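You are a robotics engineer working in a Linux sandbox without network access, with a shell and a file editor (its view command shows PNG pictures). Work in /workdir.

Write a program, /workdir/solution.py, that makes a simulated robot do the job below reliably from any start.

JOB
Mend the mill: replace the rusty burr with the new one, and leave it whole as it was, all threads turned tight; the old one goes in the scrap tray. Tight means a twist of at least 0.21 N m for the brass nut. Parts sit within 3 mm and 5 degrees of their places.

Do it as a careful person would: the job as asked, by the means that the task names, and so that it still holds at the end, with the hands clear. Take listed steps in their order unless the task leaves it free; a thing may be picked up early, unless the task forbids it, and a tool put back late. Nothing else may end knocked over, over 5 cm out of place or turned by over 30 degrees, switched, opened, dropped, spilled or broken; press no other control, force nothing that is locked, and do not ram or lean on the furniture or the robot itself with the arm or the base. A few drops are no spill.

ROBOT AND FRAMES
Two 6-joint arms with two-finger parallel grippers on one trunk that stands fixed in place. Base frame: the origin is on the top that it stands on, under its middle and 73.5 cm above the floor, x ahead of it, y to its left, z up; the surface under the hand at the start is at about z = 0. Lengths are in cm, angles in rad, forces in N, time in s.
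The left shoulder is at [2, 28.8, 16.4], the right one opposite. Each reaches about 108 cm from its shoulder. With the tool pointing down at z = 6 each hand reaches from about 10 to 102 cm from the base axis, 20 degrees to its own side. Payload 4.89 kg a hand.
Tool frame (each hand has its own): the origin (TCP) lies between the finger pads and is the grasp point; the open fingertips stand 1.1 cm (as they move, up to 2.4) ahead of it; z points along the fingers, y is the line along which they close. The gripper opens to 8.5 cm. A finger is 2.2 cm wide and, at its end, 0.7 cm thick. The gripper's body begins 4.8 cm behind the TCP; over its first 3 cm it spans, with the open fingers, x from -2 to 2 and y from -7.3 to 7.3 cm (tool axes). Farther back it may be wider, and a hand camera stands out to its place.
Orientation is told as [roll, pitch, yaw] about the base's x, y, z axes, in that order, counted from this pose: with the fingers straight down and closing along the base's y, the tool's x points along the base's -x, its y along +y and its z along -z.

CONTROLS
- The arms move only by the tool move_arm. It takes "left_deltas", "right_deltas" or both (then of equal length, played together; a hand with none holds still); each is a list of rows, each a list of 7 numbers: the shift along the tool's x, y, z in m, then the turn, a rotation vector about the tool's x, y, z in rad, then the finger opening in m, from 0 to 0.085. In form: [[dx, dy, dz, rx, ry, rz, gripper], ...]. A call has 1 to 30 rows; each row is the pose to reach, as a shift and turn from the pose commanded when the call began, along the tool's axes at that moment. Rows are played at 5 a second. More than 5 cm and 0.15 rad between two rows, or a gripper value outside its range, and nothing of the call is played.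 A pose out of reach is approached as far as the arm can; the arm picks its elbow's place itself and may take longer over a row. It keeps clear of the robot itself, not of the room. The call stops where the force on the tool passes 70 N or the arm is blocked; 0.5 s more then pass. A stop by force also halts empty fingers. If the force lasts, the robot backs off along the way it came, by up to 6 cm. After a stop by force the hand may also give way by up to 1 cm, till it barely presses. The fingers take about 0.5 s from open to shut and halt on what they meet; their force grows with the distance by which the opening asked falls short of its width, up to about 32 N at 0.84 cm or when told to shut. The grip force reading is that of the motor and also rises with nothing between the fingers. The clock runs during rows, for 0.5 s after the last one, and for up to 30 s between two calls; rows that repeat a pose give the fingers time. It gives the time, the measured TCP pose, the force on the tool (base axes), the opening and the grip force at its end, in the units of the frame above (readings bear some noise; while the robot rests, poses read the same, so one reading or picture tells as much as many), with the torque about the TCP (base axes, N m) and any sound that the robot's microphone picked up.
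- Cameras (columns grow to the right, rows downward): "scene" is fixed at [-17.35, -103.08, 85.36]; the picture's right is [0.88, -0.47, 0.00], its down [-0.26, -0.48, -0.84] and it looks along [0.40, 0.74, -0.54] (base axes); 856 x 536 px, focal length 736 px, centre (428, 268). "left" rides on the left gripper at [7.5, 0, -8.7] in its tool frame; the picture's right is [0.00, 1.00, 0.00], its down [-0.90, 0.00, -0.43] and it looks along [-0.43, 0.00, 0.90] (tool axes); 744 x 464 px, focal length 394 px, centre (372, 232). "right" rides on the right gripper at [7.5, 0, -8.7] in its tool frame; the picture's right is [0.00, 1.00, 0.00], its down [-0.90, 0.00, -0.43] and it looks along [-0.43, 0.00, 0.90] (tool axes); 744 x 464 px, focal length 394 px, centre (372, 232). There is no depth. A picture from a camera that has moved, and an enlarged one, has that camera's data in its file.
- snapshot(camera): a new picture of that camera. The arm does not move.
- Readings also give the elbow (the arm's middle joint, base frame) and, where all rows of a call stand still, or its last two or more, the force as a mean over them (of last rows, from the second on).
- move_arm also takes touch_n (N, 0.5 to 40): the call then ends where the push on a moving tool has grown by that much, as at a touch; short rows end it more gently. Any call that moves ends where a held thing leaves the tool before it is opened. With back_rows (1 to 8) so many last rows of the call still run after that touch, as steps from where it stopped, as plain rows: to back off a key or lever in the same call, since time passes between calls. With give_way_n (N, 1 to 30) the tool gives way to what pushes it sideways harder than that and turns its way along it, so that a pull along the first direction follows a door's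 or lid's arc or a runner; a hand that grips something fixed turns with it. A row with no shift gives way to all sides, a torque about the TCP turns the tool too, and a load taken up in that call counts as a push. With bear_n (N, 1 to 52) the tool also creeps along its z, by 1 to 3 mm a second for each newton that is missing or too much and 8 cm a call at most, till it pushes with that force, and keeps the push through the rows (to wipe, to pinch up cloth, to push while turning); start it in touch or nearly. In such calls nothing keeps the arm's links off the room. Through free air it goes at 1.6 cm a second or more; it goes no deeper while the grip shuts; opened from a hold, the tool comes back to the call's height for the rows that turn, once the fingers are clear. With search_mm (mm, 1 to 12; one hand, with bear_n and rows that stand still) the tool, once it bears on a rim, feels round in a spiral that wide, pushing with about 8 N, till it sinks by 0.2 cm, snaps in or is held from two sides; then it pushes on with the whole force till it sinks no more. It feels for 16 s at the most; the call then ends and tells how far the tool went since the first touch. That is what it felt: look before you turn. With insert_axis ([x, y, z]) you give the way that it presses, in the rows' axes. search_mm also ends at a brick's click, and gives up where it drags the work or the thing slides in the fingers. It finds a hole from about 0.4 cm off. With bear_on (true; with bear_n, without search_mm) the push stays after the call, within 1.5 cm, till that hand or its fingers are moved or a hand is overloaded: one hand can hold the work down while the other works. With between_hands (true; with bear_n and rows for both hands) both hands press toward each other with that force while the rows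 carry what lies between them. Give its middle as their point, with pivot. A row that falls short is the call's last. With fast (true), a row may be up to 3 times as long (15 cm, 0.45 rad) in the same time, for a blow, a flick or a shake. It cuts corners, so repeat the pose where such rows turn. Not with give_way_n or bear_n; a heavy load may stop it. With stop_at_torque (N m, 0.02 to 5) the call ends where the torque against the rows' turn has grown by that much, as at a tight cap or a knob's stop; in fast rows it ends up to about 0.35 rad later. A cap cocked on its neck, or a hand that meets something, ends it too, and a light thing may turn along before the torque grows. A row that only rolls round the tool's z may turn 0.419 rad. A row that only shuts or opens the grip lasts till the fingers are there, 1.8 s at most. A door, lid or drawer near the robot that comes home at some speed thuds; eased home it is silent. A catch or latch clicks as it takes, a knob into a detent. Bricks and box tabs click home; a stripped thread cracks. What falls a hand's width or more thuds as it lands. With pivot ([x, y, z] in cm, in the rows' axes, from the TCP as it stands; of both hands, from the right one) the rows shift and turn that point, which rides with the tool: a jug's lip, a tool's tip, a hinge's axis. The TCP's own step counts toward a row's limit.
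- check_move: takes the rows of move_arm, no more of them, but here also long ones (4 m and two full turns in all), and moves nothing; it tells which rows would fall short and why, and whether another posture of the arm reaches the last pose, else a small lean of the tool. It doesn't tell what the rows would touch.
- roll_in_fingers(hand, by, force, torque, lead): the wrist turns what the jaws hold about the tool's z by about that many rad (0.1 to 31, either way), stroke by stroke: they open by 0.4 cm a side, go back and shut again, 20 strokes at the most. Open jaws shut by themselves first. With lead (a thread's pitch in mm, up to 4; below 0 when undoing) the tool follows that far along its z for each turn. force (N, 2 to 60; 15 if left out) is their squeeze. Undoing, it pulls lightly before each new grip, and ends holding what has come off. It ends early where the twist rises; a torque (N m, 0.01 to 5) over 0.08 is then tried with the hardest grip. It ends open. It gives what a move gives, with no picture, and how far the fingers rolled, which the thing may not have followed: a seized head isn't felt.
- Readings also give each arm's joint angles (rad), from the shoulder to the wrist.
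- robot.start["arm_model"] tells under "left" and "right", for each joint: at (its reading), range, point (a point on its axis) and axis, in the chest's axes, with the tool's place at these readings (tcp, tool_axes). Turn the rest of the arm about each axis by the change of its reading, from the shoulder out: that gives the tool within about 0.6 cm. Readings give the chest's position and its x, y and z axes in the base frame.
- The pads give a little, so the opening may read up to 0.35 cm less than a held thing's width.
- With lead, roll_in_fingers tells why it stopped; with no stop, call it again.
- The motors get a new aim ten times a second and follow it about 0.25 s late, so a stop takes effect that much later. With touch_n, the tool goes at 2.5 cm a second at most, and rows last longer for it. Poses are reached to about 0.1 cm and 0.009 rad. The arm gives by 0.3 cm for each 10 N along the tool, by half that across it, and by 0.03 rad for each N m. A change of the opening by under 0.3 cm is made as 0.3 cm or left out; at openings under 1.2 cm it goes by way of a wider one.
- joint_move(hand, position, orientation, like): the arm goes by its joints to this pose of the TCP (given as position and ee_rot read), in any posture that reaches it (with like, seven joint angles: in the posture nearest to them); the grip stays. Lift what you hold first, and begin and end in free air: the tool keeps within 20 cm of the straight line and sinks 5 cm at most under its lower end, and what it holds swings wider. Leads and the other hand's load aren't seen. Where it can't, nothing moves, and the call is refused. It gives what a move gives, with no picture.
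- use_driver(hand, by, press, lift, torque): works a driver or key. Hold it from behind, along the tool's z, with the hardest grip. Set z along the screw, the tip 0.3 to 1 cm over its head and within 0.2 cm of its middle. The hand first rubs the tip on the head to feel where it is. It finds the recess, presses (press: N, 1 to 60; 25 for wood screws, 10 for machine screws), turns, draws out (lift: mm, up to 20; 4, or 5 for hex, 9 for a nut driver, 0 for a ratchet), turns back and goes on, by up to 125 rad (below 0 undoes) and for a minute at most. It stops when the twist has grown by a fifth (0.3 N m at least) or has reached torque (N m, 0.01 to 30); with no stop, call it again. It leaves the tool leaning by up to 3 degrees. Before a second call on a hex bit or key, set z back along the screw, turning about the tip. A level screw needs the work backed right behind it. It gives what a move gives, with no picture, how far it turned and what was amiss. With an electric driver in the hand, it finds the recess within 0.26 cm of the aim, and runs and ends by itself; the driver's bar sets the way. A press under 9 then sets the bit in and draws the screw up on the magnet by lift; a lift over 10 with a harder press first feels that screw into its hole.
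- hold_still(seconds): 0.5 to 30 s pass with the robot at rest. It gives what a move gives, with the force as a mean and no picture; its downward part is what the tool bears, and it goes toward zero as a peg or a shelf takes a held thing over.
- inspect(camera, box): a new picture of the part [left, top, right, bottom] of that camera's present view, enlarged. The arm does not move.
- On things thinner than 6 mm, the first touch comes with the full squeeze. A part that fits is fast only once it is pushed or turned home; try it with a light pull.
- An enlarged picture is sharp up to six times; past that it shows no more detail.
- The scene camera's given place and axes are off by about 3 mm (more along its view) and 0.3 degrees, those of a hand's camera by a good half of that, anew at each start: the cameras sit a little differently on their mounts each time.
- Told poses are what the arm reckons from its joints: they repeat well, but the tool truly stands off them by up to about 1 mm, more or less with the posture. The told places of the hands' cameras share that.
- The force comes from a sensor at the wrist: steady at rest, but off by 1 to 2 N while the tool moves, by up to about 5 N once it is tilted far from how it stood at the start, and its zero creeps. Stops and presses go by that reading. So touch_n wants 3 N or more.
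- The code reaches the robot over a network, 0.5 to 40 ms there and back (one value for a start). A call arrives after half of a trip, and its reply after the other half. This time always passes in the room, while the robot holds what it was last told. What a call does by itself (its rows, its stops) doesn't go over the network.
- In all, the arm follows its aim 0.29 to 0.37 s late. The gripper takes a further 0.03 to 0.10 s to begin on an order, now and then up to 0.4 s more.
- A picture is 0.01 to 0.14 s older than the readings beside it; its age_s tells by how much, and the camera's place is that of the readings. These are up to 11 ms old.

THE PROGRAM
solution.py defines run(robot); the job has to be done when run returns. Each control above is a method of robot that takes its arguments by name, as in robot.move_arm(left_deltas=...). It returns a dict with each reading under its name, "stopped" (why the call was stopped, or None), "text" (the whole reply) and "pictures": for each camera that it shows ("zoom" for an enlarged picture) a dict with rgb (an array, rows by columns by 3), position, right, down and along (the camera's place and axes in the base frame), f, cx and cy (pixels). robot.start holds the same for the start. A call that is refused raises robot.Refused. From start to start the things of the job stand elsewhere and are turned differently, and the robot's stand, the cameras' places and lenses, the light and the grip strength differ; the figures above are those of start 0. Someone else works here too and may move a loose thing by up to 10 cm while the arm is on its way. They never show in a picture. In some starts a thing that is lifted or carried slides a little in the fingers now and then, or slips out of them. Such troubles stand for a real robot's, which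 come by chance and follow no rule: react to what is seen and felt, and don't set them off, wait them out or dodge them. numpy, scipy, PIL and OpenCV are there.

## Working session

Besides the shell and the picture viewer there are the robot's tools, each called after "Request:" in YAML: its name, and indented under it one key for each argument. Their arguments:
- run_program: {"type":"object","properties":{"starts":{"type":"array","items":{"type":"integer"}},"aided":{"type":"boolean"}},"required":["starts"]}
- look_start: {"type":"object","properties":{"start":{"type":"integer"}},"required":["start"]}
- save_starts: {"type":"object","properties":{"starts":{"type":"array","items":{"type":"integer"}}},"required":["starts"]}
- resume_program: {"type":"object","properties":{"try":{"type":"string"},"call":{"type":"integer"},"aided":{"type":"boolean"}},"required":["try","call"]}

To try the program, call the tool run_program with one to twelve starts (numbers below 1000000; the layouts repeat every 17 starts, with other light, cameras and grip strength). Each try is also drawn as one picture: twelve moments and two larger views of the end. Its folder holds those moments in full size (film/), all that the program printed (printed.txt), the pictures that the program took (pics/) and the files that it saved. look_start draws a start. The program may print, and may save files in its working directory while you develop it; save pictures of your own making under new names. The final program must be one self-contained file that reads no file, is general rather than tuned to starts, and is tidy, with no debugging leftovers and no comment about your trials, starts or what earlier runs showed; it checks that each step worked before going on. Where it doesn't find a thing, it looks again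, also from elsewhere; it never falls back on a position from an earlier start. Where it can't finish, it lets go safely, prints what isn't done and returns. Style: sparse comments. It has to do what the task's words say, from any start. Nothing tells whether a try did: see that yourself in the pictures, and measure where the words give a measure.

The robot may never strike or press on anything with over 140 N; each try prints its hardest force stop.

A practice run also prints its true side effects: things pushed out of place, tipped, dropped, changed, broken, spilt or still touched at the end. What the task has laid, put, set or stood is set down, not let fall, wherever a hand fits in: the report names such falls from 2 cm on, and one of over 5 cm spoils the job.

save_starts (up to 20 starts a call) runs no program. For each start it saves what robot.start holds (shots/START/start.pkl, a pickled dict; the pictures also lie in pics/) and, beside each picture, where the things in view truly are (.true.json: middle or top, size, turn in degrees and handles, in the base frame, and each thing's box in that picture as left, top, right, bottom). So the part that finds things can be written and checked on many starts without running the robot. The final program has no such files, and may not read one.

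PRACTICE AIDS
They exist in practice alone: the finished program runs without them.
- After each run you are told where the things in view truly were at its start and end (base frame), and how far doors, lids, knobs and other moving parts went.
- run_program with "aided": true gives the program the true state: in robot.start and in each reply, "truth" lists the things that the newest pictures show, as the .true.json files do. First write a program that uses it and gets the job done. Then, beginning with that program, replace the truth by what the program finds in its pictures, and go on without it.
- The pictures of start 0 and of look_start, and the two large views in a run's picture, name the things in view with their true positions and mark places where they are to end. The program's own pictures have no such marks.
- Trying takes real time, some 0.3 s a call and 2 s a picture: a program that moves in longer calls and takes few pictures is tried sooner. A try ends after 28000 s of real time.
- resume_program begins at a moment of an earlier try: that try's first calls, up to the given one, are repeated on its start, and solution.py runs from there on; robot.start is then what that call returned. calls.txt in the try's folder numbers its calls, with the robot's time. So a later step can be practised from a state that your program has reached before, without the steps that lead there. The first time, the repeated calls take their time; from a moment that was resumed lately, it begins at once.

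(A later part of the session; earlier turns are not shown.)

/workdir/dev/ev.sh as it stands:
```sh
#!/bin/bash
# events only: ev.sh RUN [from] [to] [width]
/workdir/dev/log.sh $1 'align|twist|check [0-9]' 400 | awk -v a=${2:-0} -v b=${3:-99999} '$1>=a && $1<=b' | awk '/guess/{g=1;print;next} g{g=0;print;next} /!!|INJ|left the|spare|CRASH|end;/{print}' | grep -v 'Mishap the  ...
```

```bash
cd /workdir; sed -n 1,400p src/d_job.py
```

```text
# ---------------------------------------------------------------- grips

class Grip:
    """The hand's pose in a part's frame. Only a plain grip will do for fitting the part."""

    def __init__(self, pose, width, play=1.9, cost=0.0, plain=True):
        self.pose, self.width, self.cost, self.plain = pose, width, cost, plain
        self.opening = min(width + play, OPEN)


class Faces:
    """Two opposite faces, that far apart along each frame's y, from low to high along its z."""

    def __init__(self, frames, width, low, high):
        self.frames, self.width, self.low, self.high = frames, width, low, high

    def grips(self):
        reach, length = finger_reach(self.width), self.high - self.low
        contact = np.linspace(self.low, self.high, 12)[:, None] * UP
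        for pitch, x, depth in grid(steps(2.6, 0.26), steps(0.9, 0.45), np.arange(0, 2, 0.3)):
            hand = upright(contact.mean(0), pitch=pitch) @ Pose((x, 0, reach - depth))
            across, _, along = hand.inverse(contact).T
            bite = length * np.mean((np.abs(across) < 1) & (along > -reach))
            if bite >= min(0.9, 0.6 * length):
                cost = abs(x) - 2 * min(bite, 1.5) - depth
                yield from (Grip(frame @ hand, self.width, 1.2, cost, False) for frame in self.frames)


def round_about(count, x=0.0, y=0.0):
    return [upright((x, 0, 0), k * 2 * PI / count) @ Pose((0, y, 0)) for k in range(count)]


def both_ways(frames):
    return [frame.spun(a) for frame in frames for a in (0, PI)]


class Part(Body):
    """Heights are of its foot on the mill: at its seat, and where it has to find its way in."""

    def __init__(self, name, shape, colour, seat_z, entry_z, plain, faces):
        super().__init__(name, shape, colour)
        self.seat_z, self.entry_z, self.faces = seat_z, entry_z, faces
        frames, height = plain
        self.grips = [Grip(frame.raised(height), faces[0].width) for frame in frames]
        self.seat_yaw = self.rise = 0.0
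        self.trapped = self.fallen = False
        self.must_stand = colour != RUST

    def best_rest(self, grip):
        """How the part is best laid down from this grip: a cost, and the direction in it that points up."""
        ups = np.vstack(self.shape.rests)
        ranks = np.repeat(np.arange(len(self.shape.rests)), [len(rest) for rest in self.shape.rests])
        tilts = np.arccos(np.clip(ups @ grip.pose.R[:, 2], -1, 1))
        hand, own = grip.pose(hand_bulk(round(grip.opening, 1), 4.0)) @ ups.T, self.shape.bulk[::3] @ ups.T
        costs = (10 * ranks * self.must_stand + 3 * tilts ** 2 + 60 * (tilts > MAX_TILT)
                 + 40 * np.maximum(own.min(0) - hand.min(0), 0))
        return costs.min(), ups[costs.argmin()]


def burr(name, colour):
    return Part(name, BURR, colour, PLATE_Z, SHOULDER_Z, (round_about(8), 8.3), [Faces(round_about(24), 2.98, 3.6, 6.6)])


def upper_parts():
    arm = both_ways([Pose((4.2, 0, 0))])
    return [
        Part("hopper", HOPPER, COPPER, PLATE_Z, 9.95, (both_ways(round_about(2, y=5.33)), 8.33),
             [Faces(both_ways(round_about(16, y=5.33)), 0.57, 5.9, 7.4), Faces(round_about(2), 7.45, 0.2, 2.6)]),
        Part("crank", CRANK, GREEN, 16.95, 18.3, (arm, 2.5),
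             [Faces(arm, 1.58, 0.1, 0.8), Faces(round_about(16, x=9.8), 2.76, 2.4, 3.9)]),
        Part("spacer", SPACER, STEEL, 18.35, STUD_Z, (round_about(8), 2.52), [Faces(round_about(24), 2.85, 0, 0.9)]),
        Part("brass nut", NUT, BRASS, 19.3, STUD_Z, (round_about(8), 2.5), [Faces(round_about(24), 3.08, 0, 1.7)])]


# ---------------------------------------------------------------- the job

SURVEYS = [[upright((33, y, 46), 0, 0.3) for y in (-24, -7, 8)],
           [upright((38, 4, 44), 1.3, 0.3), upright((34, -14, 46), -1.3, 0.3), upright((42, -8, 46), 0, 0.1)]]
PECKS = list(zip(np.vstack([np.zeros((3, 3)), 0.09 * directions(PI / 2, 5), 0.18 * directions(PI / 2, 7)]),
                 itertools.cycle((0, 0.07, -0.07))))
HELD = (0.5, 0.1, 0.5, 0.03, 0.15, 0.05)
NUT_LEAD, STROKE = 0.125 / (2 * PI), 5.4
LEAST_TWIST, BEST_TWIST = 0.26, 0.35
GOOD_FIT, CLEAR, MAX_TILT = 0.45, 3.0, 1.05
MAX_TRIES, MAX_MISHAPS = 8, 40


class Job:
    def __init__(self, robot):
        self.robot, self.hand = robot, Hand(robot)
        self.base, self.tray = Body("mill", BASE, GREEN), Body("scrap tray", TRAY, RED)
        self.old_burr, self.new_burr = burr("rusty burr", RUST), burr("new burr", STEEL)
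        self.hopper, self.crank, self.spacer, self.nut = upper = upper_parts()
        self.stack, self.wanted = [self.old_burr, *upper], [self.new_burr, *upper]
        self.bodies = [self.base, self.tray, self.new_burr, *self.stack]
        self.held = self.grip = self.grasp = self.room = None
        self.sure = self.calibrated = self.tight = self.verified = False
        self.tries, self.nudges, self.chance, self.way_back = 0, 0, np.random.default_rng(0), []

    # ---- where things are

    def around(self, *left_out):
        return [body for body in self.bodies if body.pose and body not in (self.held, *left_out)]

    def track_held(self):
        if self.held:
            self.held.pose = self.hand.pose @ self.grasp

    def seat(self, part):
        return upright(self.base.pose.p * (1, 1, 0) + (part.seat_z + part.rise) * UP, self.base.pose.yaw + part.seat_yaw)

    def seats(self, part):
        return [self.seat(part).spun(a) for a in np.arange(0, 2 * PI - 0.01, max(part.shape.period, PI / 4))]

    def outward(self, body):
        """The body as it looks; the mill has the round outlines of its parts on it."""
        if body is not self.base:
            return body
        parts = [(part.shape, part.seat_z * UP) for part in self.stack if part.shape.round]
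        edges = [shape.edges[~shape.keyed] + np.r_[lift, np.zeros(9)] for shape, lift in parts]
        solids = [Solid(solid.low + lift, solid.high + lift, solid.radii) for shape, lift in parts
                  for solid in shape.solids if solid.low[0] == -solid.high[0]]
        whole = Body(body.name, Shape([], [BASE.edges, *edges], PI / 2, BASE.solids + solids, [BASE.patch]), GREEN)
        whole.last_seen = body.last_seen
        return whole

    def whole_mill(self):
        """The mill as it looks, and what may hide it."""
        return self.outward(self.base), self.around(self.base, *[part for part in self.stack if part.shape.round])

    def place_mill(self, pose):
        self.base.pose = pose
        for part in self.stack:
            part.pose = self.seat(part)

    def on_shaft(self, part):
        return bool(apart(part.place, self.base.place) < 2.2)

    def on_mill(self, part):
        return apart(part.pose(part.shape.bulk), self.base.pose.p).min() < 7.5

    def is_scrapped(self):
        if not (self.tray.pose and self.old_burr.pose) or self.held is self.old_burr:
            return False
        points = (self.tray.pose.inverse @ self.old_burr.pose)(BURR.bulk)
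        return np.abs(points[:, :2]).max() < 6.2 and points[:, 2].min() < 1 and np.ptp(points[:, :2], axis=0).max() < 11

    def is_seated(self, part, yaw_slack=0.075):
        seat, period = self.seat(part), part.shape.period
        return (apart(part.pose.p, seat.p) < 0.35 and part.pose.tilt < 0.08
                and abs(part.pose.p[2] - part.seat_z) < (1.1 if part is self.nut else 0.3)
                and (period < 1 or abs(wrap(part.pose.yaw - seat.yaw, period)) < yaw_slack))

    def lose(self, body):
        if body in self.stack:
            self.stack.remove(body)
        for lost in [body] + self.stack * (body is self.base):
            lost.lose()
        return Mishap(f"the {body.name} is not where it was")

    def settle(self, body, pose):
        """Notes where the body was found."""
        if body is self.base:
            if body.last_seen:
                pose = pose.spun(PI / 2 * round(wrap(body.last_seen.yaw - pose.yaw) / (PI / 2)))
            return self.place_mill(pose)
        if body in (self.spacer, self.nut) and pose.tilt > PI / 2:
            pose = pose.turned(PI * pose.R[:, 0], pose(body.shape.middle))
        body.pose = pose
        if body is not self.tray and self.is_seated(body):
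            body.rise = max(0.0, pose.p[2] - body.seat_z) * (body is self.nut)
            self.stack.append(body)

    # ---- looking

    def look(self, points=None):
        view = self.hand.look(points)
        if self.held:
            view.in_front.append((self.held.shape.solids, view.hand @ self.grasp))
        return view

    def overview(self, poses):
        views = []
        for pose in poses:
            if self.room:
                self.travel(pose)
            else:
                self.hand.go(from_state(self.hand.aim).at_height(pose.p[2]), pose, pace=4.0)
            views.append(self.look())
        return views

    def look_round(self, point, height, points=None, yaws=None):
        hand, views, middle = self.hand, [], arm_yaw(point)
        hand.opening = hand.opening if self.held else OPEN
        self.room.furnish(self.around())
        turns = np.sort(wrap(yaws - middle)) if yaws is not None else np.array([-2.0, 0, 2.0])
        for yaw in middle + turns[::1 if hand.aim[5] < middle else -1]:
            poses = [upright(point + height * UP - back * heading(yaw + a), yaw + a)
                     for back in (5, 0, 10) for a in (0, 0.4, -0.4)]
            poses = [pose.at_height(self.room.clear_height(pose, self.bulk(), CLEAR)) for pose in poses]
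            pose = next((pose for pose in poses if wrist_turn(pose) < WRIST_RANGE and hand.reaches(pose)), None)
            if pose:
                try:
                    self.travel(pose)
                    views.append(self.look(points))
                except Mishap as mishap:
                    self.recover(mishap)
        return views

    def survey(self):
        views = []
        for poses in SURVEYS:
            views += self.overview(poses)
            for body in [body for body in (self.base, self.tray, self.new_burr) if not body.pose]:
                sought, others = self.outward(body), self.around(body)
                for guess in distinct(views, sought, scan(views, sought, [UP], busy_tiles(views), others), others, 0.2)[:3]:
                    share, pose = match(views, sought, spins(body.shape, guess.at_height(0), 0.2), 0.8, 0.2, others)
                    if share > 0.3 and not body.pose:
                        self.settle(body, pose)
                if body is self.base and body.pose:
                    turns = spins(CRANK, self.crank.pose, 0.4)
                    _, pose = match(views, self.crank, turns, 0.4, 0.2, self.around(self.crank))
                    self.crank.pose, self.crank.seat_yaw = pose, pose.yaw - body.pose.yaw
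            if all(body.pose for body in self.bodies):
                self.room = Room(views, self.around())
                return
        raise Mishap("not found: " + ", ".join(body.name for body in self.bodies if not body.pose))

    def calibrate(self):
        """Views from all round the mill give its pose, its pins' line and the camera's true mount."""
        views = self.look_round(self.base.pose.p, 29, yaws=self.base.pose.yaw + np.arange(4) * PI / 2)
        if len(views) < 3:
            raise Mishap("the mill cannot be seen from enough sides")
        bodies = base, hopper, crank, nut = self.base, self.hopper, self.crank, self.nut
        for reaches in ((0.5, 0.3, 0.15), (0.15, 0.08, 0.05, 0.04)):
            items = [(body.shape, body.pose, RESTING if body is base else SEATED) for body in bodies]
            shares, poses = zip(*fit(views, items, self.around(*bodies), reaches, calibrate=True))
            base.pose, hopper.pose, crank.pose, nut.pose = poses
            ears = [upright(hopper.pose.p, base.pose.yaw + a) for a in (0, PI / 2)]
            _, hopper.pose = match(views, hopper, ears, 0.2, 0.1, self.around(hopper), SEATED)
            _, nut.pose = match(views, nut, spins(NUT, nut.pose, 0.05), 0.2, 0.07, self.around(nut))
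        if min(shares[:3]) < 0.35:
            self.hand.mount_error[:], self.room = 0, None
            raise self.lose(base)
        pose = base.pose.spun(PI / 2 * round(wrap(hopper.pose.yaw - base.pose.yaw) / (PI / 2)))
        for part in (self.old_burr, self.new_burr, crank, self.spacer):
            part.seat_yaw = crank.pose.yaw - pose.yaw
        self.place_mill(pose)
        self.calibrated = True

    def guesses(self, views, body):
        """Likely poses of a lost body: on the shaft, and from where it was last seen outward."""
        shape, others, last = body.shape, self.around(body), body.last_seen(body.shape.middle)
        tiles = [tile for tile in busy_tiles(views) if is_roomy(tile, 15) and not self.room.is_cluttered(tile)]
        tiles.sort(key=lambda tile: apart(tile, last))
        found, tried, ups = [], [], resting_ups(shape)
        rounds = [(ups, tiles[:9], 0.4), (ups, tiles[9:20], 0.35), (ups, tiles[20:], 0.22)]
        if isinstance(body, Part):
            rounds.insert(2, (leaning_ups(shape), tiles[:4], 0.35))
        if isinstance(body, Part) and apart(last, self.base.place) < 12:
            seat = self.seat(body)
            shifts = grid(steps(0.4, 0.2), steps(0.4, 0.2), np.arange(body.seat_z, STUD_Z, 0.3) - seat.p[2])
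            found = search(views, shape, spins(shape, seat, 0.4), shifts, 0.4, others, rough=shape.round)
            rounds.insert(1, (leaning_ups(shape), [self.base.place], 0.35))
        for ups, centres, least in rounds:
            found += scan(views, body, ups, centres, others)
            fresh = [pose for pose in distinct(views, body, found, others, least)
                     if all(apart(pose(shape.middle), middle) > 2 for middle in tried)]
            for pose in fresh[:2]:
                tried.append(pose(shape.middle))
                yield pose

    def confirm(self, body, guess):
        """Looks at the guess from close by. Returns the body's pose, or None."""
        shape, others, middle = body.shape, self.around(body), guess(body.shape.middle)
        self.bodies.append(Body("guess", shape, body.colour, guess))
        try:
            views = self.look_round(middle, 11 + shape.extent, middle + (shape.extent + 1.5) * directions(PI / 2, 8))
        finally:
            self.bodies.pop()
        return locate(views, body, guess, others, isinstance(body, Part)) if len(views) > 1 else None

    def find(self, body):
        sought, last = self.outward(body), body.last_seen(body.shape.middle) * (1, 1, 0)
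        for poses in (None, *SURVEYS):
            views = self.overview(poses) if poses else self.look_round(last, 33)
            if not poses and len(views) > 1 and isinstance(body, Part) and apart(last, self.base.place) < 12:
                whole, others = self.whole_mill()
                if search(views, whole.shape, [self.base.pose], NO_SHIFT, 0.2, others, balance=1.0)[0][0] < 0.2:
                    raise self.lose(self.base)
            for guess in self.guesses(views, sought) if views else ():
                pose = self.confirm(sought, guess)
                if pose:
                    return self.settle(body, pose)
        if body not in (self.spacer, self.nut) or self.hopper not in self.stack:
            raise Unfinished(f"the {body.name} cannot be found")
        body.trapped = True

    def check_mill(self):
        base, (whole, others) = self.base, self.whole_mill()
        view = self.look(base.pose(whole.shape.edges[:, :3]))
        stayed, moved = (match([view], whole, [base.pose], reach, 0.1, others) for reach in (0, 0.8))
        share, pose = moved if moved[0] > 1.15 * stayed[0] else stayed
        if share < GOOD_FIT - 0.05:
            raise self.lose(base)
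        if apart(pose.p, base.pose.p) < 0.2:
            pose = upright((pose.p + base.pose.p) / 2, base.pose.yaw + wrap(pose.yaw - base.pose.yaw) / 2)
        self.place_mill(pose)

    def check_resting(self, body):
        """Makes sure that the body is where it is thought to be, and notes its exact pose."""
        seated, shape = body in self.stack, body.shape
        if seated:
            self.check_mill()
        view = self.look(body.middle + 1.2 * (body.pose(shape.bulk) - body.middle))
        turns = steps(min(shape.period / 2, (0.3 if seated else 1.2) / shape.radius), 0.15 / shape.radius)
        share, body.pose = match([view], body, [body.pose.spun(a) for a in turns], 1.0, 0.12, self.around(body))
        if share < GOOD_FIT or seated and not self.is_seated(body, 0.075 if body is self.crank else 0.2):
            raise self.lose(body)

    def check_grasp(self):
        """Measures how the held part sits in the fingers. Returns whether it sits well enough to be fitted."""
        part, hand = self.held, self.hand
        if hand.width < self.grip.width / 2:
            raise Mishap(f"the {part.name} has left the fingers")
        view = hand.look((hand.pose @ self.grasp)(part.shape.bulk))
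        view.hand, view.in_front = Pose(), [(finger_solids(hand.width), Pose())]
        found, pads = [], Pose((0, 0, 0.5 - finger_reach(hand.width)))
        for slide, swing, step in ((0.25, 0.05, 0.08), (1.6, 0.6, 0.16)):
            lever = np.linalg.norm((pads.inverse @ self.grasp)(part.shape.bulk), axis=1).max()
            guesses = [pads @ upright(pitch=a) @ pads.inverse @ self.grasp for a in steps(swing, min(0.1, 2 * step / lever))]
            shifts = grid(steps(slide, step), steps(0.15, step), steps(slide, step))
            pose = search([view], part.shape, guesses, shifts, step, rough=part is self.nut)[0][1]
            guesses = [pose.spun(a) for a in steps(0.2, 0.05)] if part is self.nut else [pose]
            pose = search([view], part.shape, guesses, grid(*[steps(0.15, 0.05)] * 3), 0.05)[0][1]
            found += fit([view], [(part.shape, pose, HELD)])
            if found[0][0] > 0.65:
                break
        share, pose = max(found, key=lambda item: item[0])
        self.sure = share > 0.5 and abs(hand.width - self.grip.width) < 0.4
        if self.sure:
            self.grasp = pose
        return self.sure and self.grip.plain and self.grasp.tilt < 0.3

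    # ---- getting about

    def bulk(self, opening=None):
        points = hand_bulk(round(opening or max(self.hand.width, self.hand.opening), 1))
        return np.vstack([points, self.grasp(self.held.shape.bulk[::3])]) if self.held else points

    def travel(self, goal):
        """Over whatever is in the way, and no higher than that takes."""
        hand, bulk = self.hand, self.bulk()
        margin = CLEAR + 3 * bool(self.held and not self.sure)
        self.room.furnish(self.around())
        low = min(hand.aim[2], goal.p[2])
        start = to_state(from_state(hand.aim).at_height(low))
        way = np.vstack([start, between(start, to_state(goal.at_height(low)), 1.5)])
        needed = np.array([self.room.clear_height(from_state(state), bulk, margin) for state in way])
        needed[[0, -1]] = np.maximum(needed[[0, -1]], [hand.aim[2], goal.p[2]])
        heights = (needed - 2 * apart(way[:, None, :3], way[:, :3])).max(1)
        way[:, 2] = np.minimum(np.maximum.accumulate(heights), np.maximum.accumulate(heights[::-1])[::-1])
        corners = np.r_[True, np.abs(np.diff(way[:, 2], 2)) > 1e-3, True]
        poses = [from_state(state) for state in way[corners]]
        self.way_back = poses[way[corners, 2].argmax():][::-1]
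        hand.go(*poses, goal, pace=3.4)

    def best_pose(self, poses, costs, bulk_of, allowed=lambda i: True):
        """The index of the hand pose within reach that best trades its cost against clearance, or None."""
        costs = costs + 2 * (self.tries - 1) * self.chance.random(len(poses))
        queue, missed = sorted((cost, False, i) for i, cost in enumerate(costs)), []
        while queue and len(missed) < 30:
            cost, judged, i = heapq.heappop(queue)
            pose = poses[i]
            if not judged:
                if wrist_turn(pose) < WRIST_RANGE and allowed(i):
                    cost += 0.3 * wrist_turn(pose) + self.room.risk(pose, bulk_of(i))
                    heapq.heappush(queue, (cost, True, i))
            elif not any(apart(pose.p, other.p) < 3 and np.abs(pose.R - other.R).max() < 0.25 for other in missed):
                if self.hand.reaches(pose.at_height(max(pose.p[2] + 8, self.hand.aim[2])), pose.backed(9), pose):
                    return i
                missed.append(pose)

    # ---- taking and leaving parts

    def choose_grip(self, part):
        seated, others = part in self.stack, self.around(part)
        self.room.furnish(self.around(part, *(self.stack + [self.base]) * self.on_shaft(part)))

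        def cost(grip):
            pose = part.pose @ grip.pose
            if not grip.plain:
                return grip.cost + 3 * pose.tilt ** 2 + part.best_rest(grip)[0]
            return min(0.5 * abs(to_state(seat @ grip.pose)[5] - to_state(pose)[5])
                       + 20 * (wrist_turn(seat @ grip.pose) > WRIST_RANGE) for seat in self.seats(part))

        def fits(grip):
            pose, own = part.pose @ grip.pose, [part] * (not grip.plain)
```

```bash
cd /workdir; sed -n 400,760p src/d_job.py
```

```text
            pose, own = part.pose @ grip.pose, [part] * (not grip.plain)
            return seated or not (overlap(pose(hand_bulk(grip.opening, 0.4)), others + own)
                                  or own and overlap(pose(hand_bulk(grip.width + 0.4, 0.4)), own)
                                  or any(overlap(pose.backed(d)(hand_bulk(grip.opening, 0.9)), others + own)
                                         for d in np.arange(1.5, 13, 1.5)))

        for family in (part.grips, (grip for faces in part.faces for grip in faces.grips())):
            grips = [grip for grip in family if (part.pose @ grip.pose).tilt < MAX_TILT]
            choice = self.best_pose([part.pose @ grip.pose for grip in grips], np.array([cost(grip) for grip in grips]),
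                                    lambda i: hand_bulk(grips[i].opening), lambda i: fits(grips[i]))
            if choice is not None:
                return grips[choice]
        if part is self.old_burr and self.is_scrapped():
            part.fallen = False
        else:
            part.trapped = self.hopper in self.stack and apart(part.middle, self.base.place) < 18 and not seated
        raise Mishap(f"the {part.name} cannot be taken hold of")

    def standoff(self, part, hand):
        return max(3.0, max(part.top, STUD_Z * self.on_shaft(part)) + 3.5 - hand.p[2])

    def approach(self, part):
        """Brings the open fingers round the part."""
        hand, self.grip = self.hand, self.choose_grip(part)
        goal, hand.opening = part.pose @ self.grip.pose, self.grip.opening
        standoff = self.standoff(part, goal)
        self.travel(goal.backed(standoff + 3.5))
        self.check_resting(part)
        goal = part.pose @ self.grip.pose
        hand.align(goal.backed(standoff), 0.1)
        if hand.feel(-standoff * goal.R[:, 2]) and np.linalg.norm(hand.pose.p - goal.p) > 0.35:
            raise self.lose(part)

    def pinch(self, part):
        self.hand.grip(0)
        if abs(self.hand.width - self.grip.width) > 0.4:
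            raise self.lose(part)

    def lift(self):
        hand, part = self.hand, self.held
        self.track_held()
        if self.on_shaft(part):
            shift = max(0.1, STUD_Z + 3 - part.pose(part.shape.bulk)[:, 2].min()) * UP
        else:
            shift = 3 * hand.pose.R[:, 2] / hand.pose.R[2, 2]
        start = hand.aim[2]
        if hand.feel(shift, push=18, pace=1.0):
            hand.descend(start, 10)
            self.held = None
            raise self.lose(part)

    def take(self, part):
        """Returns whether the part then sits well enough to be fitted."""
        self.approach(part)
        if part is self.nut and part in self.stack:
            self.unscrew()
        else:
            self.pinch(part)
        self.held, self.grasp, part.rise = part, self.grip.pose.inverse, 0.0
        self.stack = [other for other in self.stack if other is not part]
        self.tight &= part is not self.nut
        self.lift()
        return self.check_grasp()

    def release(self, part, pose):
        hand, part.pose, part.fallen, self.held = self.hand, pose, False, None
        hand.grip(self.grip.opening)
        hand.go(from_state(hand.aim).backed(self.standoff(part, hand.pose) + 3.5), pace=2.0, rest=2)

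    def set_down(self, target):
        part, hand = self.held, self.hand
        self.travel(target.raised(2.0 if self.sure else 4.0) @ self.grasp.inverse)
        self.check_grasp()
        goal = target @ self.grasp.inverse
        if self.sure:
            hand.go(goal.raised(1.2))
        if not hand.descend(goal.p[2] - (0.7 if self.sure else 3)) or self.sure and hand.state[2] > goal.p[2] + 0.8:
            self.room.avoid(target(part.shape.bulk))
            raise Mishap(f"the {part.name} did not come down where it should")
        self.release(part, target)
        if target.tilt > 0.01 or not self.sure:
            raise self.lose(part)
        self.check_resting(part)

    def levelled(self, part):
        """The held part as it is best laid down, with its middle over the origin."""
        level = Pose(R=standing(part.best_rest(Grip(self.grasp.inverse, self.grip.width, 1.2))[1]))
        return level.raised(-level(part.shape.fine)[:, 2].min()).shifted(level(part.shape.middle) * (-1, -1, 0))

    def lay_aside(self, part):
        """Sets the held part down on bare table near the mill: well within reach, and off the burrs' ways."""
        self.track_held()
        room, level = self.room, self.levelled(part)
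        room.furnish(self.around() + [Body("scrap", BURR, RUST, Pose(self.tray.place))])
        places = grid(np.arange(18, 54, 2), np.arange(-34, 30, 2), [0])
        places = places[places[:, 1] < 0.6 * places[:, 0]]
        ways = np.vstack([np.linspace(self.base.place, body.place, 12) for body in (self.tray, self.new_burr)])
        shortfalls = (part.shape.radius + 4 - apart(places[:, None], ways).min(1),
                      places[:, 1] - 0.6 * places[:, 0] + 8, 30 - apart(places[:, :2], ARM_BASE), 21 - places[:, 0])
        place_costs = (0.15 * apart(places, self.base.place) + 0.1 * apart(places, part.middle)
                       + 0.3 * np.maximum(shortfalls, 0).sum(0))
        spots, costs = [], []
        for yaw in part.pose.yaw + np.arange(8) * PI / 4:
            spot = upright(yaw=yaw) @ level
            free = room.bare_margins(spot(part.shape.bulk[::5]) + places[:, None]) > 3
            next_grip = np.outer((10, 16, 22), unit(spot.R[:, 2] + UP)) + places[:, None]
            cramp = np.maximum(8 - room.distance[room.index(next_grip)], 0).sum(1) * (level.tilt > 0.01)
            swing = abs(to_state(spot.shifted(part.middle) @ self.grasp.inverse)[5] - self.hand.aim[5])
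            spots += [spot.shifted(place) for place in places[free]]
            costs += list((place_costs + cramp + 0.6 * swing)[free])
        bulk = self.bulk(self.grip.opening)
        choice = self.best_pose([spot @ self.grasp.inverse for spot in spots], np.array(costs), lambda i: bulk)
        if choice is None:
            raise Mishap(f"there is no room for the {part.name}")
        self.set_down(spots[choice])

    def best_place(self, places, bias=0.0):
        """The index of the place for the held part that takes the least turn of the wrist."""
        poses, bulk = [place @ self.grasp.inverse for place in places], self.bulk(self.grip.opening)
        yaws = np.array([to_state(pose)[5] for pose in poses])
        choice = self.best_pose(poses, 0.6 * np.abs(yaws - self.hand.aim[5]) - bias * yaws, lambda i: bulk)
        if choice is None:
            raise Mishap(f"the place for the {self.held.name} is out of reach")
        return choice

    def scrap(self, part):
        """Stands the burr in the tray or, if it is held crosswise, lays it along a diagonal."""
        self.take(part)
        if not self.sure:
            return
        self.room.furnish(self.around(self.tray))
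        level = self.levelled(part)
        x, y, _ = level.R[:, 2]
        places = [upright(0.4 * UP, (k + 0.5) * PI / 2 - np.arctan2(y, x)) @ level.shifted((0.7 * x, 0.7 * y, 0))
                  for k in range(4)]
        place = places[self.best_place([self.tray.pose @ place for place in places])]
        self.travel((self.tray.pose @ place).raised(5.5) @ self.grasp.inverse)
        self.check_resting(self.tray)
        self.set_down(self.tray.pose @ place)

    def mount(self, part):
        hand = self.hand
        if not self.take(part):
            return
        self.room.furnish(self.around(self.base, *self.stack))
        choice = self.best_place(self.seats(part), bias=1.5 * (part is self.nut))

        def goal(z, yaw=0.0):
            return self.seats(part)[choice].at_height(z).spun(yaw) @ self.grasp.inverse

        def foot():
            return (hand.pose @ self.grasp).p[2]

        self.travel(goal(STUD_Z + 3))
        self.check_mill()
        if not self.check_grasp():
            raise Mishap(f"the {part.name} has shifted in the fingers")
        if part.entry_z < STUD_Z:
            hand.align(goal(STUD_Z + 1), 0.1)
            if hand.descend(goal(part.entry_z + 0.6).p[2]):
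                raise Mishap(f"the {part.name} met something")
        for shift, yaw in PECKS:
            hand.align(goal(part.entry_z + 0.6, yaw).shifted(shift))
            hand.descend(goal(part.seat_z - 0.5).p[2], 6)
            if foot() < part.entry_z - (0.3 if part is self.nut else 0.7):
                break
            hand.feel(0.6 * UP, push=10)
        if part is self.new_burr and foot() > part.seat_z + 0.2:
            hand.descend(goal(part.seat_z - 0.5).p[2], 16)
        if foot() > part.seat_z + (1.1 if part is self.nut else 0.3):
            raise Mishap(f"the {part.name} does not go home")
        self.stack.append(part)
        if part is self.crank and yaw:
            hand.go(goal(foot() + 0.15), pace=0.3)
        if part is self.nut:
            part.rise = foot() - part.seat_z
            self.drive_nut()
        self.release(part, self.seat(part))
        self.check_resting(part)

    # ---- the nut

    def regrip_nut(self, yaw):
        hand = self.hand
        hand.grip(self.grip.opening)
        hand.spin(yaw)
        hand.align(upright(self.seat(self.nut).p + self.grip.pose.p, yaw), 0.07)
        self.pinch(self.nut)

    def unscrew(self):
        """Turns the nut by strokes until a light pull lifts it."""
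        hand, middle = self.hand, arm_yaw(self.base.pose.p)
        for _ in range(11):
            self.regrip_nut(middle - STROKE / 2)
            hand.go(from_state(hand.aim).raised(0.2), rest=0)
            start = hand.aim[5]
            hand.spin(middle + STROKE / 2, stop_at_torque=0.3 if self.nut.rise else 1.0)
            self.nut.rise = min(self.nut.rise + NUT_LEAD * (hand.aim[5] - start), 0.9)
            if not hand.feel(0.8 * UP, pace=0.15):
                return
        raise Mishap("the nut does not come off")

    def drive_nut(self):
        """One stroke. Returns whether the nut came tight. Less will do while the pads keep riding over its flutes."""
        hand, start, last = self.hand, self.hand.aim[5], arm_yaw(self.base.pose.p) - STROKE / 2
        hand.go(from_state(hand.aim).raised(-0.08), rest=0)
        missing = BEST_TWIST
        while hand.aim[5] > last + 0.01 and missing > 0:
            stopped = hand.spin(max(last, hand.aim[5] - STROKE / 2), pace=0.1, stop_at_torque=0.12)
            for _ in range(10 * (stopped or hand.reading["right_torque"][2] > 0.12)):
                missing = max(BEST_TWIST - 0.01 * max(self.nudges - 7, 0), LEAST_TWIST) - hand.twist()
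                if missing <= 0 or hand.aim[5] < last - 0.15:
                    break
                hand.spin(hand.aim[5] - np.clip(0.8 * missing, 0.05, 0.12))
                self.nudges += 1
        self.nut.rise = max(0.0, self.nut.rise - NUT_LEAD * (start - hand.aim[5]))
        return missing <= 0

    def tighten(self, nut):
        self.approach(nut)
        self.nudges = 0
        for _ in range(10):
            self.regrip_nut(arm_yaw(self.base.pose.p) + STROKE / 2)
            if self.drive_nut():
                break
        else:
            raise Mishap("the nut does not come tight")
        self.release(nut, self.seat(nut))
        if nut.rise > 0.3:
            return self.take(nut)
        self.check_resting(nut)
        self.tight = True

    # ---- the order of work

    def verify(self):
        for bodies in ((self.old_burr, self.tray), (self.crank,)):
            self.look_round(bodies[0].middle, 17, yaws=np.array([arm_yaw(bodies[0].middle)]))
            for body in bodies:
                self.check_resting(body)
        self.verified = True

    def next_step(self):
        loose = [body for body in self.bodies if isinstance(body, Part) and body not in self.stack]
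        trapped = [part for part in loose if part.trapped]
        lost = [body for body in self.bodies if not body.pose and body not in trapped]
        coming = self.wanted[len(self.stack):][:1] if self.stack == self.wanted[:len(self.stack)] else None
        if not self.room:
            return self.survey,
        if not self.calibrated:
            return self.calibrate,
        if lost:
            return self.find, lost[0]
        if self.held:
            return self.lay_aside, self.held
        if trapped and self.hopper in self.stack:
            return self.take, self.stack[-1]
        if trapped:
            trapped[0].trapped = False
            trapped[0].lose()
            return self.find, trapped[0]
        strays = [part for part in loose if self.on_mill(part) and [part] != coming]
        if strays or coming is None or any(part.fallen for part in self.stack):
            part = (strays or self.stack)[-1]
            return self.scrap if part is self.old_burr else self.take, part
        if not self.is_scrapped() or self.old_burr.fallen:
            return self.scrap, self.old_burr
        if coming:
            return self.mount, coming[0]
        if not self.tight:
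            return self.tighten, self.nut
        if not self.verified:
            return self.verify,

    def recover(self, mishap):
        """Frees the hand."""
        hand = self.hand
        hand.call("hold_still", seconds=1.0)
        self.track_held()
        if self.held and (self.held in self.stack or hand.width < self.grip.width / 2):
            self.held.fallen = self.held not in self.stack
            self.lose(self.held)
            self.held = None
        if not self.held:
            hand.grip(max(hand.opening, hand.width + 1.2))
        if str(mishap) == OUT_OF_REACH and self.way_back:
            nearest = np.argmin([np.linalg.norm(pose.p - hand.pose.p) for pose in self.way_back])
            way, self.way_back = self.way_back[nearest:], []
            return hand.go(*way)
        if self.held:
            self.lift()
        elif hand.aim[2] < 27:
            hand.feel(6 * hand.pose.R[:, 2], push=15, pace=1.0)
        if not all(body.pose for body in self.bodies):
            hand.go(from_state(hand.aim).at_height(max(hand.aim[2], 33 if self.held else 28)))

    def work(self):
        tries, trouble = {}, None
        while True:
            try:
                if trouble:
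                    self.recover(trouble)
                step = self.next_step()
                if not step:
                    return
                self.tries = tries[step] = tries.get(step, 0) + 1
                if self.tries > MAX_TRIES:
                    raise Unfinished(trouble or "a step does not take")
                trouble = None
                step[0](*step[1:])
            except (Mishap, self.robot.Refused) as mishap:
                tries[None] = tries.get(None, 0) + 1
                if tries[None] > MAX_MISHAPS:
                    raise Unfinished(mishap)
                trouble = mishap

    def withdraw(self):
        """Sets down what is still held, and takes the hand clear."""
        hand = self.hand
        for step in (lambda: self.lay_aside(self.held), lambda: hand.descend(0.0)):
            with suppress(Mishap, self.robot.Refused):
                if self.held:
                    step()
        with suppress(Mishap, self.robot.Refused):
            hand.grip(max(hand.opening, hand.width + 1.5))
            hand.feel(max(0.1, 38 - hand.aim[2]) * UP, push=20, pace=1.0)

    def undone(self):
        missing = [f"the {part.name} is not fitted" for part in self.wanted if part not in self.stack]
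        return (missing + ["the rusty burr is not in the tray"] * (not self.is_scrapped())
                + ["the nut is not tightened on the new burr"] * (not self.tight))


def run(robot):
    job = Job(robot)
    park_left(robot)
    try:
        job.work()
    except Unfinished as reason:
        print(f"Not done, as {reason}:", "; ".join(job.undone()) or "the last check")
    finally:
        job.withdraw()
```

```bash
cd /workdir; cat dev/harness.py; cat dev/log.sh
```

```text
# ================= dev harness
import time as _time, pickle as _pickle, traceback as _tb, os as _os
exec_draw=1
def overlay(view, bodies, others=(), size=(595,371), text=''):
    im=np.clip(view.rgb,0,255).astype(np.uint8).copy()
    for shape,pose in bodies:
        pts,n=view.outline(shape,pose,list(others)+[(s.solids,p) for s,p in bodies if p is not pose])
        if not len(pts): continue
        px=view.project(pose(pts)); sc=view.scale(pose(shape.middle)); off=view.edge_offsets(px,n,max(2.5,.04*sc))
        good=np.abs(np.nan_to_num(off,nan=99))<2*np.hypot(.6,.015*sc)
        for q,g in zip(px,good): cv2.circle(im,(int(round(q[0]*8)),int(round(q[1]*8))),14 if sc>20 else 7,(0,255,0) if g else (255,0,255),-1,cv2.LINE_AA,3)
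    im=cv2.resize(im,size,interpolation=cv2.INTER_AREA)
    cv2.putText(im,text,(3,14),cv2.FONT_HERSHEY_SIMPLEX,.45,(255,255,0),1,cv2.LINE_AA)
    return im
def sheet(ims,path,cols=3):
    ims=list(ims)
    while len(ims)%cols: ims.append(ims[0]*0)
    cv2.imwrite(path,np.vstack([np.hstack(ims[i:i+cols]) for i in range(0,len(ims),cols)])[...,::-1])
_TRUE={}; _IMS=[]; _N=[0]; _J=[None]; _DEPTH=[0]
_NAMES={'mill':'mill base','hopper':'mill hopper','crank':'mill crank'}
def _f(v,n=2): return '['+' '.join('%.*f'%(n,x) for x in v)+']'
_LOG=open('log.txt','w',buffering=1)
def _log(*a): print('%4d'%_N[0],' '*_DEPTH[0],*a,file=_LOG)
class _Robot:
    def __init__(s,r): s._r=r; s.start=r.start; s.Refused=r.Refused
    def __getattr__(s,n):
        def call(**kw):
            o=getattr(s._r,n)(**kw); _N[0]+=1
            if o.get('truth'):
                _TRUE.clear(); _TRUE.update({t['name']:t for t in o['truth']})
            snd=[l for l in o['text'].split('\n') if any(w in l for w in ('sound','heard','microphone','out of reach'))]
            if n=='roll_in_fingers' or 'search_mm' in kw or 'bear_n' in kw:
                _log(n,{k:v for k,v in kw.items() if 'delt' not in k},' | '.join(l for l in o['text'].split('\n') if not any(x in l for x in ('chest','elbow','joint','left_'))).replace('right_',''))
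            elif n=='check_move':
                if 'fall short' in o['text']: _log('check',len(kw['right_deltas']),o['text'][27:200])
            elif 'torque grew' in (o.get('stopped') or ''): _log('torque stop',o['right_torque'])
            elif o.get('stopped') or snd:
                _log('stop:',(o.get('stopped') or '')[:90].replace('the force on the tool changed by as much as was asked','TOUCH'),snd or '',o.get('right_position'),'F',o.get('right_contact_force'),'w',o.get('right_gripper_width'))
            return o
        return call
def _truth(name):
    t=_TRUE.get(_NAMES.get(name,name))
    return 'TRUE %s y%s t%s z%s'%(t['centre'][:2],t['yaw'],t['tilt'],t['foot_top_z'][0]) if t else ''
_fit=fit
_FITS=[]
def fit(views,items,others=(),*a,**k):
    r=_fit(views,items,others,*a,**k); _FITS.append((views,items,[(o.shape.solids,o.pose) for o in others],r)); del _FITS[:-40]; return r
def _show(name,hand=None,pick=-1):
    views,items,others,r=_FITS[pick]
    q,p=r[0]; w=hand@p if hand else p
    _log('%s q%.2f %s y%.1f t%.1f'%(name,q,_f(w(items[0][0].middle) if w.tilt>.2 else w.p),np.degrees(w.yaw),np.degrees(w.tilt)),('grasp %s rpy%s'%(_f(p.p),_f(Rotation.from_matrix(p.R).as_euler('xyz',degrees=True),1)) if hand else ''),_truth(name),'#%d'%len(_IMS))
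    _IMS.append(overlay(views[-1],[(it[0],x[1]) for it,x in zip(items,r)],others,(446,278),'#%d %s %.2f'%(len(_IMS),name,q)))
def _wrap(cls,name,before=None,after=None,always=False):
    if not hasattr(cls,name): return
    f=getattr(cls,name)
    def g(self,*a,**k):
        if before: before(self,*a,**k)
        if always: _FITS.clear()
        try: r=f(self,*a,**k)
        except Exception as e:
            if always and _FITS and not getattr(e,'_seen',0):
                try: after(self,None,*a,**k)
                except Exception: pass
            if not getattr(e,'_seen',0): _log('!!',name,type(e).__name__,e); e._seen=1
            raise
        if after: after(self,r,*a,**k)
        return r
    setattr(cls,name,g)
def _head(name): return lambda j,*a,**k:_log('==',name,*[getattr(x,'name','') for x in a],'t=%.0f'%j.hand.reading['time'],'try %d'%j.tries if j.tries>1 else '')
for _n in ('survey','calibrate','take','lay_aside','scrap','mount','tighten','recover','find','verify','withdraw'): _wrap(Job,_n,_head(_n))
def _best(): return int(np.argmax([f[3][0][0] for f in _FITS]))
_wrap(Job,'check_mill',after=lambda j,r,*a,**k:_show('mill',None,_best()),always=True)
_wrap(Job,'check_resting',after=lambda j,r,b,**k:_show(b.name),always=True)
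def _best(): return int(np.argmax([f[3][0][0] for f in _FITS]))
_wrap(Job,'check_grasp',after=lambda j,r,**k:_show(j.held.name,j.hand.pose,_best()),always=True)
def _plain(v): return dict(rgb=v.rgb.astype(np.uint8),f=v.f,cx=v.centre[0]+.5,cy=v.centre[1]+.5,p=v.hand.p,R=v.hand.R,w=v.opening,err=v.mount_error.copy())
_vi=View.__init__
def _vinit(v,picture,hand,opening,e): _vi(v,picture,hand,opening,e); v.opening=opening
View.__init__=_vinit
_LAST=[None]
def _lr(j,r,*a,**k): _LAST[0]=r
_wrap(Job,'look_round',after=_lr)
def _dump(j,kind,views,body,**more):
    P=lambda p:p and (p.p,p.R)
    _pickle.dump(dict(views=[_plain(v) for v in views],name=body.name,last=P(body.last_seen),bodies={b.name:P(b.pose) for b in j.bodies},stack=[b.name for b in j.stack],seat_yaw={b.name:b.seat_yaw for b in j.bodies[2:]},truth=_TRUE.get(_NAMES.get(body.name,body.name)),**more),open('%s_%d.pkl'%(kind,_N[0]),'wb'))
_wrap(Job,'guesses',before=lambda j,views,b:_dump(j,'wide',views,b))
def _cf(j,r,b,g):
    _log('guess',_f(g(b.shape.middle),1),'t%.0f'%np.degrees(g.tilt),'->','ok' if r else 'no','cpu %.0f'%_time.process_time())
    _dump(j,'close',_LAST[0],b,guess=(g.p,g.R))
    if _FITS: _show(b.name,None,_best() if not r else next((i for i,f in enumerate(_FITS) if f[3][0][1] is r),-1))
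_wrap(Job,'confirm',after=_cf,always=True)
_wrap(Job,'choose_grip',after=lambda j,g,b:g.plain or _log('spare grip',_f(g.pose.p),'w',g.width,'tilt in part %.0f world %.0f'%(np.degrees(g.pose.tilt),np.degrees((b.pose@g.pose).tilt)),'rest',b.best_rest(g)))
_wrap(Job,'calibrate',after=lambda j,r:_log('mount',_f(j.hand.mount_error[:3],3),_f(j.hand.mount_error[3:]*1e3,1),_f([x[0] for x in [f for f in _FITS if len(f[3])>1][-1][3]]),_f(j.base.pose.p),'yaw %.1f crank %.1f'%(np.degrees(j.base.pose.yaw),np.degrees(j.crank.pose.yaw)),_truth('mill')))
_wrap(Hand,'align',after=lambda h,r,p,*a:_log('align miss mm',_f((h.state-to_state(p))[:3]*10,1),'mrad',_f((h.state-to_state(p))[3:]*1e3,0)))
_wrap(Hand,'grip',after=lambda h,r,o:o==0 and _log('grip w',h.width,'F',h.force))
_wrap(Hand,'twist',after=lambda h,r:_log('twist %.3f yaw %.3f'%(r,h.state[5]),h.reading['right_position'],'F',h.reading['right_contact_force'],'w',h.width,'g',h.reading['right_grasp_force'],'rise %.2f'%_J[0].nut.rise,(h.call('inspect',camera='right',box=[300,200,444,290]) and _truth('brass nut')) if _TRUE else ''))
for _n in ('set_down','approach','lift','travel','unscrew','pinch','best_place','work'): _wrap(Job,_n)
_ns=Job.next_step
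def _next(j):
    r,hr=j.robot,j.hand.robot; j.robot=j.hand.robot=None
    rd=j.hand.reading; j.hand.reading={k:v for k,v in rd.items() if k.startswith(('right_','time'))}
    import io
    class Pk(_pickle.Pickler):
        def persistent_id(s,o):
            for n in ('BASE','BURR','HOPPER','CRANK','SPACER','NUT','TRAY'):
                if o is globals()[n]: return n
            if isinstance(o,type) and globals().get(o.__name__) is o: return o.__name__
    try:
        d=j.room and j.room.distance
        if j.room: j.room.distance=None
        with open('state_%d.pk'%_N[0],'wb') as f: Pk(f).dump(j.__dict__)
    except Exception as e: _log('nopickle',e)
    if j.room: j.room.distance=d
    j.robot,j.hand.robot,j.hand.reading=r,hr,rd
    return _ns(j)
Job.next_step=_next
BREAKAWAY=False
def _breakaway(j,n=9):
    h=j.hand; j.regrip_nut(h.aim[5]-0.3 if h.aim[5]>1.5 else h.aim[5])
    _log('BREAKAWAY')
    for k in range(n): h.twist(); h.spin(h.aim[5]+0.07)
    h.twist()
if BREAKAWAY:
    _ve=Job.verify
    def _ve2(j): _ve(j); j.approach(j.nut); _breakaway(j)
    Job.verify=_ve2
INJECT=0.3
_tv=Job.travel
_RNG=[None]; _DROPS=[0]
def _travel(j,goal):
    if _RNG[0] is None: _RNG[0]=np.random.default_rng(int(j.robot.start['pictures']['scene']['rgb'].sum())%100000)
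    g=_RNG[0]; h=j.hand
    if not(j.held and j.sure and j.grip.plain and _DROPS[0]<MAXDROPS and g.random()<INJECT and apart(goal.p,h.aim[:3])>8): return _tv(j,goal)
    _DROPS[0]+=1
    pl=h.play
    def play(states,rest=0,**o):
        k=int(g.integers(2,len(states)+1)); n=min(k,24)
        h.play=pl
        if k>n: pl(states[:k-n])
        part=list(states[k-n:k])+list(states[k:k+3])
        rows=as_rows(h.aim,part,h.opening)
        for r in rows[n-1:]: r[6]=min(j.grip.width+1.2,8.5)/100
        o=h.call('move_arm',right_deltas=rows); h.aim=part[-1] if not o['stopped'] else h.state
        _log('INJECTED drop of',j.held.name,'at',_f(states[k-1][:3],1))
        h.grip(0)
        return 'the held thing left the tool'
    h.play=play
    try: return _tv(j,goal)
    finally: h.__dict__.pop('play',None)
Job.travel=_travel
MAXDROPS=3
RESUME=None
_init=Job.__init__
def _i(j,r):
    _J[0]=j
    if not RESUME: return _init(j,r)
    class Un(_pickle.Unpickler):
        def persistent_load(s,n): return globals()[n]
    r.start['pictures']=r._r.snapshot(camera='right')['pictures']; _init(j,r)
    j.__dict__.update(Un(open('/workdir/runs/%s/state_%d.pk'%RESUME,'rb')).load()); j.robot=j.hand.robot=r; _N[0]=RESUME[1]+1
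    globals()['park_left']=lambda r:None
Job.__init__=_i
_run=run
def run(robot):
    t=_time.time()
    try: _run(_Robot(robot))
    except Exception: _log('CRASH',_tb.format_exc()[-900:].replace('\n',' / '))
    j=_J[0]
    _log('end; tight %s t=%.0f real %.0f s, cpu %.0f s'%(j.tight,j.hand.reading['time'],_time.time()-t,_time.process_time()))
    for k in range(0,len(_IMS),16): sheet(_IMS[k:k+16],'fits%d.jpg'%(k//16),4)
#!/bin/bash
# log.sh RUN [grep -v pattern]
grep -v -e '^  File' -e '^    ' -e '~~^' /workdir/runs/$1/log.txt | grep -v -e "${2:-zzzz}" > /dev/null
grep -E '^ *[0-9]+ ' /workdir/runs/$1/log.txt | grep -v -E "${2:-zzzz}" | sed -e 's/stopped in row [0-9]* (right hand): //; s/, / /g; s/np.float64//g; s/the force on the tool changed by as much as was.*F/TOUCH F/; s/  */ /g' | cut -c1-${3:-170}
```

```bash
cd /workdir; for s in 48 50; do echo "=== $s"; dev/ev.sh 028_start$s | head -50; done
```

```text
=== 48
 103 INJECTED drop of spacer at [32.1 6.2 11.0]
 126 guess [32.0 5.6 0.5] t0 -> ok cpu 24
 126 spacer q0.90 [31.94 5.81 0.00] y35.5 t0.0 TRUE [32.0 5.9] y-109.0 t0 z0.0 #8
 137 INJECTED drop of crank at [34.2 16.8 25.7]
 160 guess [18.4 13.6 1.9] t90 -> ok cpu 58
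 160 crank q0.82 [18.57 13.79 1.61] y44.3 t90.2 TRUE [18.5 13.9] y42.0 t90 z-0.3 #12
 208 INJECTED drop of new burr at [41.1 21.5 32.3]
 230 guess [16.4 4.0 8.9] t100 -> no cpu 124
 230 new burr q0.29 [20.80 1.90 6.27] y-61.1 t52.6 TRUE [44.1 -7.0] y-79.0 t99 z-2.9 #26
 245 guess [62.4 -10.8 2.0] t100 -> no cpu 181
 245 new burr q0.40 [62.29 -10.76 0.27] y-18.4 t90.7 TRUE [44.1 -7.0] y-79.0 t99 z-2.9 #27
 262 guess [61.2 26.0 2.0] t100 -> no cpu 181
 277 guess [32.4 4.4 5.8] t0 -> no cpu 239
 277 new burr q0.28 [31.26 4.69 3.56] y-36.2 t158.4 TRUE [44.1 -7.0] y-79.0 t99 z-2.9 #28
 286 guess [62.8 -9.6 2.0] t100 -> no cpu 248
 286 new burr q0.45 [61.97 -9.78 4.46] y-62.5 t91.2 TRUE [44.1 -7.0] y-79.0 t99 z-2.9 #29
 286 !! find Unfinished the new burr cannot be found
 288 end; tight False t=595 real 1362 s cpu 249 s
=== 50
 104 INJECTED drop of spacer at [35.7 -17.5 10.5]
 127 guess [35.6 -16.0 0.5] t0 -> ok cpu 25
 127 spacer q0.93 [35.46 -16.08 0.00] y-30.1 t0.0 TRUE [35.5 -16.1] y-116.0 t0 z0.0 #8
 193 INJECTED drop of new burr at [33.7 6.5 32.3]
 215 guess [63.6 -8.8 2.0] t100 -> no cpu 95
 215 new burr q0.39 [63.06 -10.06 6.57] y148.6 t83.9 TRUE [34.0 -3.4] y-161.0 t100 z-2.5 #27
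 224 guess [45.6 -28.0 5.8] t100 -> no cpu 103
 224 new burr q0.24 [46.00 -26.05 3.37] y-75.4 t170.6 TRUE [34.0 -3.4] y-161.0 t100 z-2.5 #28
 239 guess [64.0 -21.2 2.0] t100 -> no cpu 160
 239 new burr q0.41 [63.63 -19.60 3.64] y-42.7 t82.9 TRUE [34.0 -3.4] y-161.0 t100 z-2.5 #29
 254 guess [35.2 -14.8 5.8] t0 -> no cpu 217
 254 new burr q0.28 [35.26 -16.82 2.95] y-161.9 t166.1 TRUE [34.0 -3.4] y-161.0 t100 z-2.5 #30
 263 guess [64.0 -20.8 2.0] t100 -> no cpu 226
 263 new burr q0.39 [63.63 -19.66 3.72] y-38.0 t83.1 TRUE [34.0 -3.4] y-161.0 t100 z-2.5 #31
 263 !! find Unfinished the new burr cannot be found
 265 end; tight False t=570 real 1314 s cpu 226 s
```

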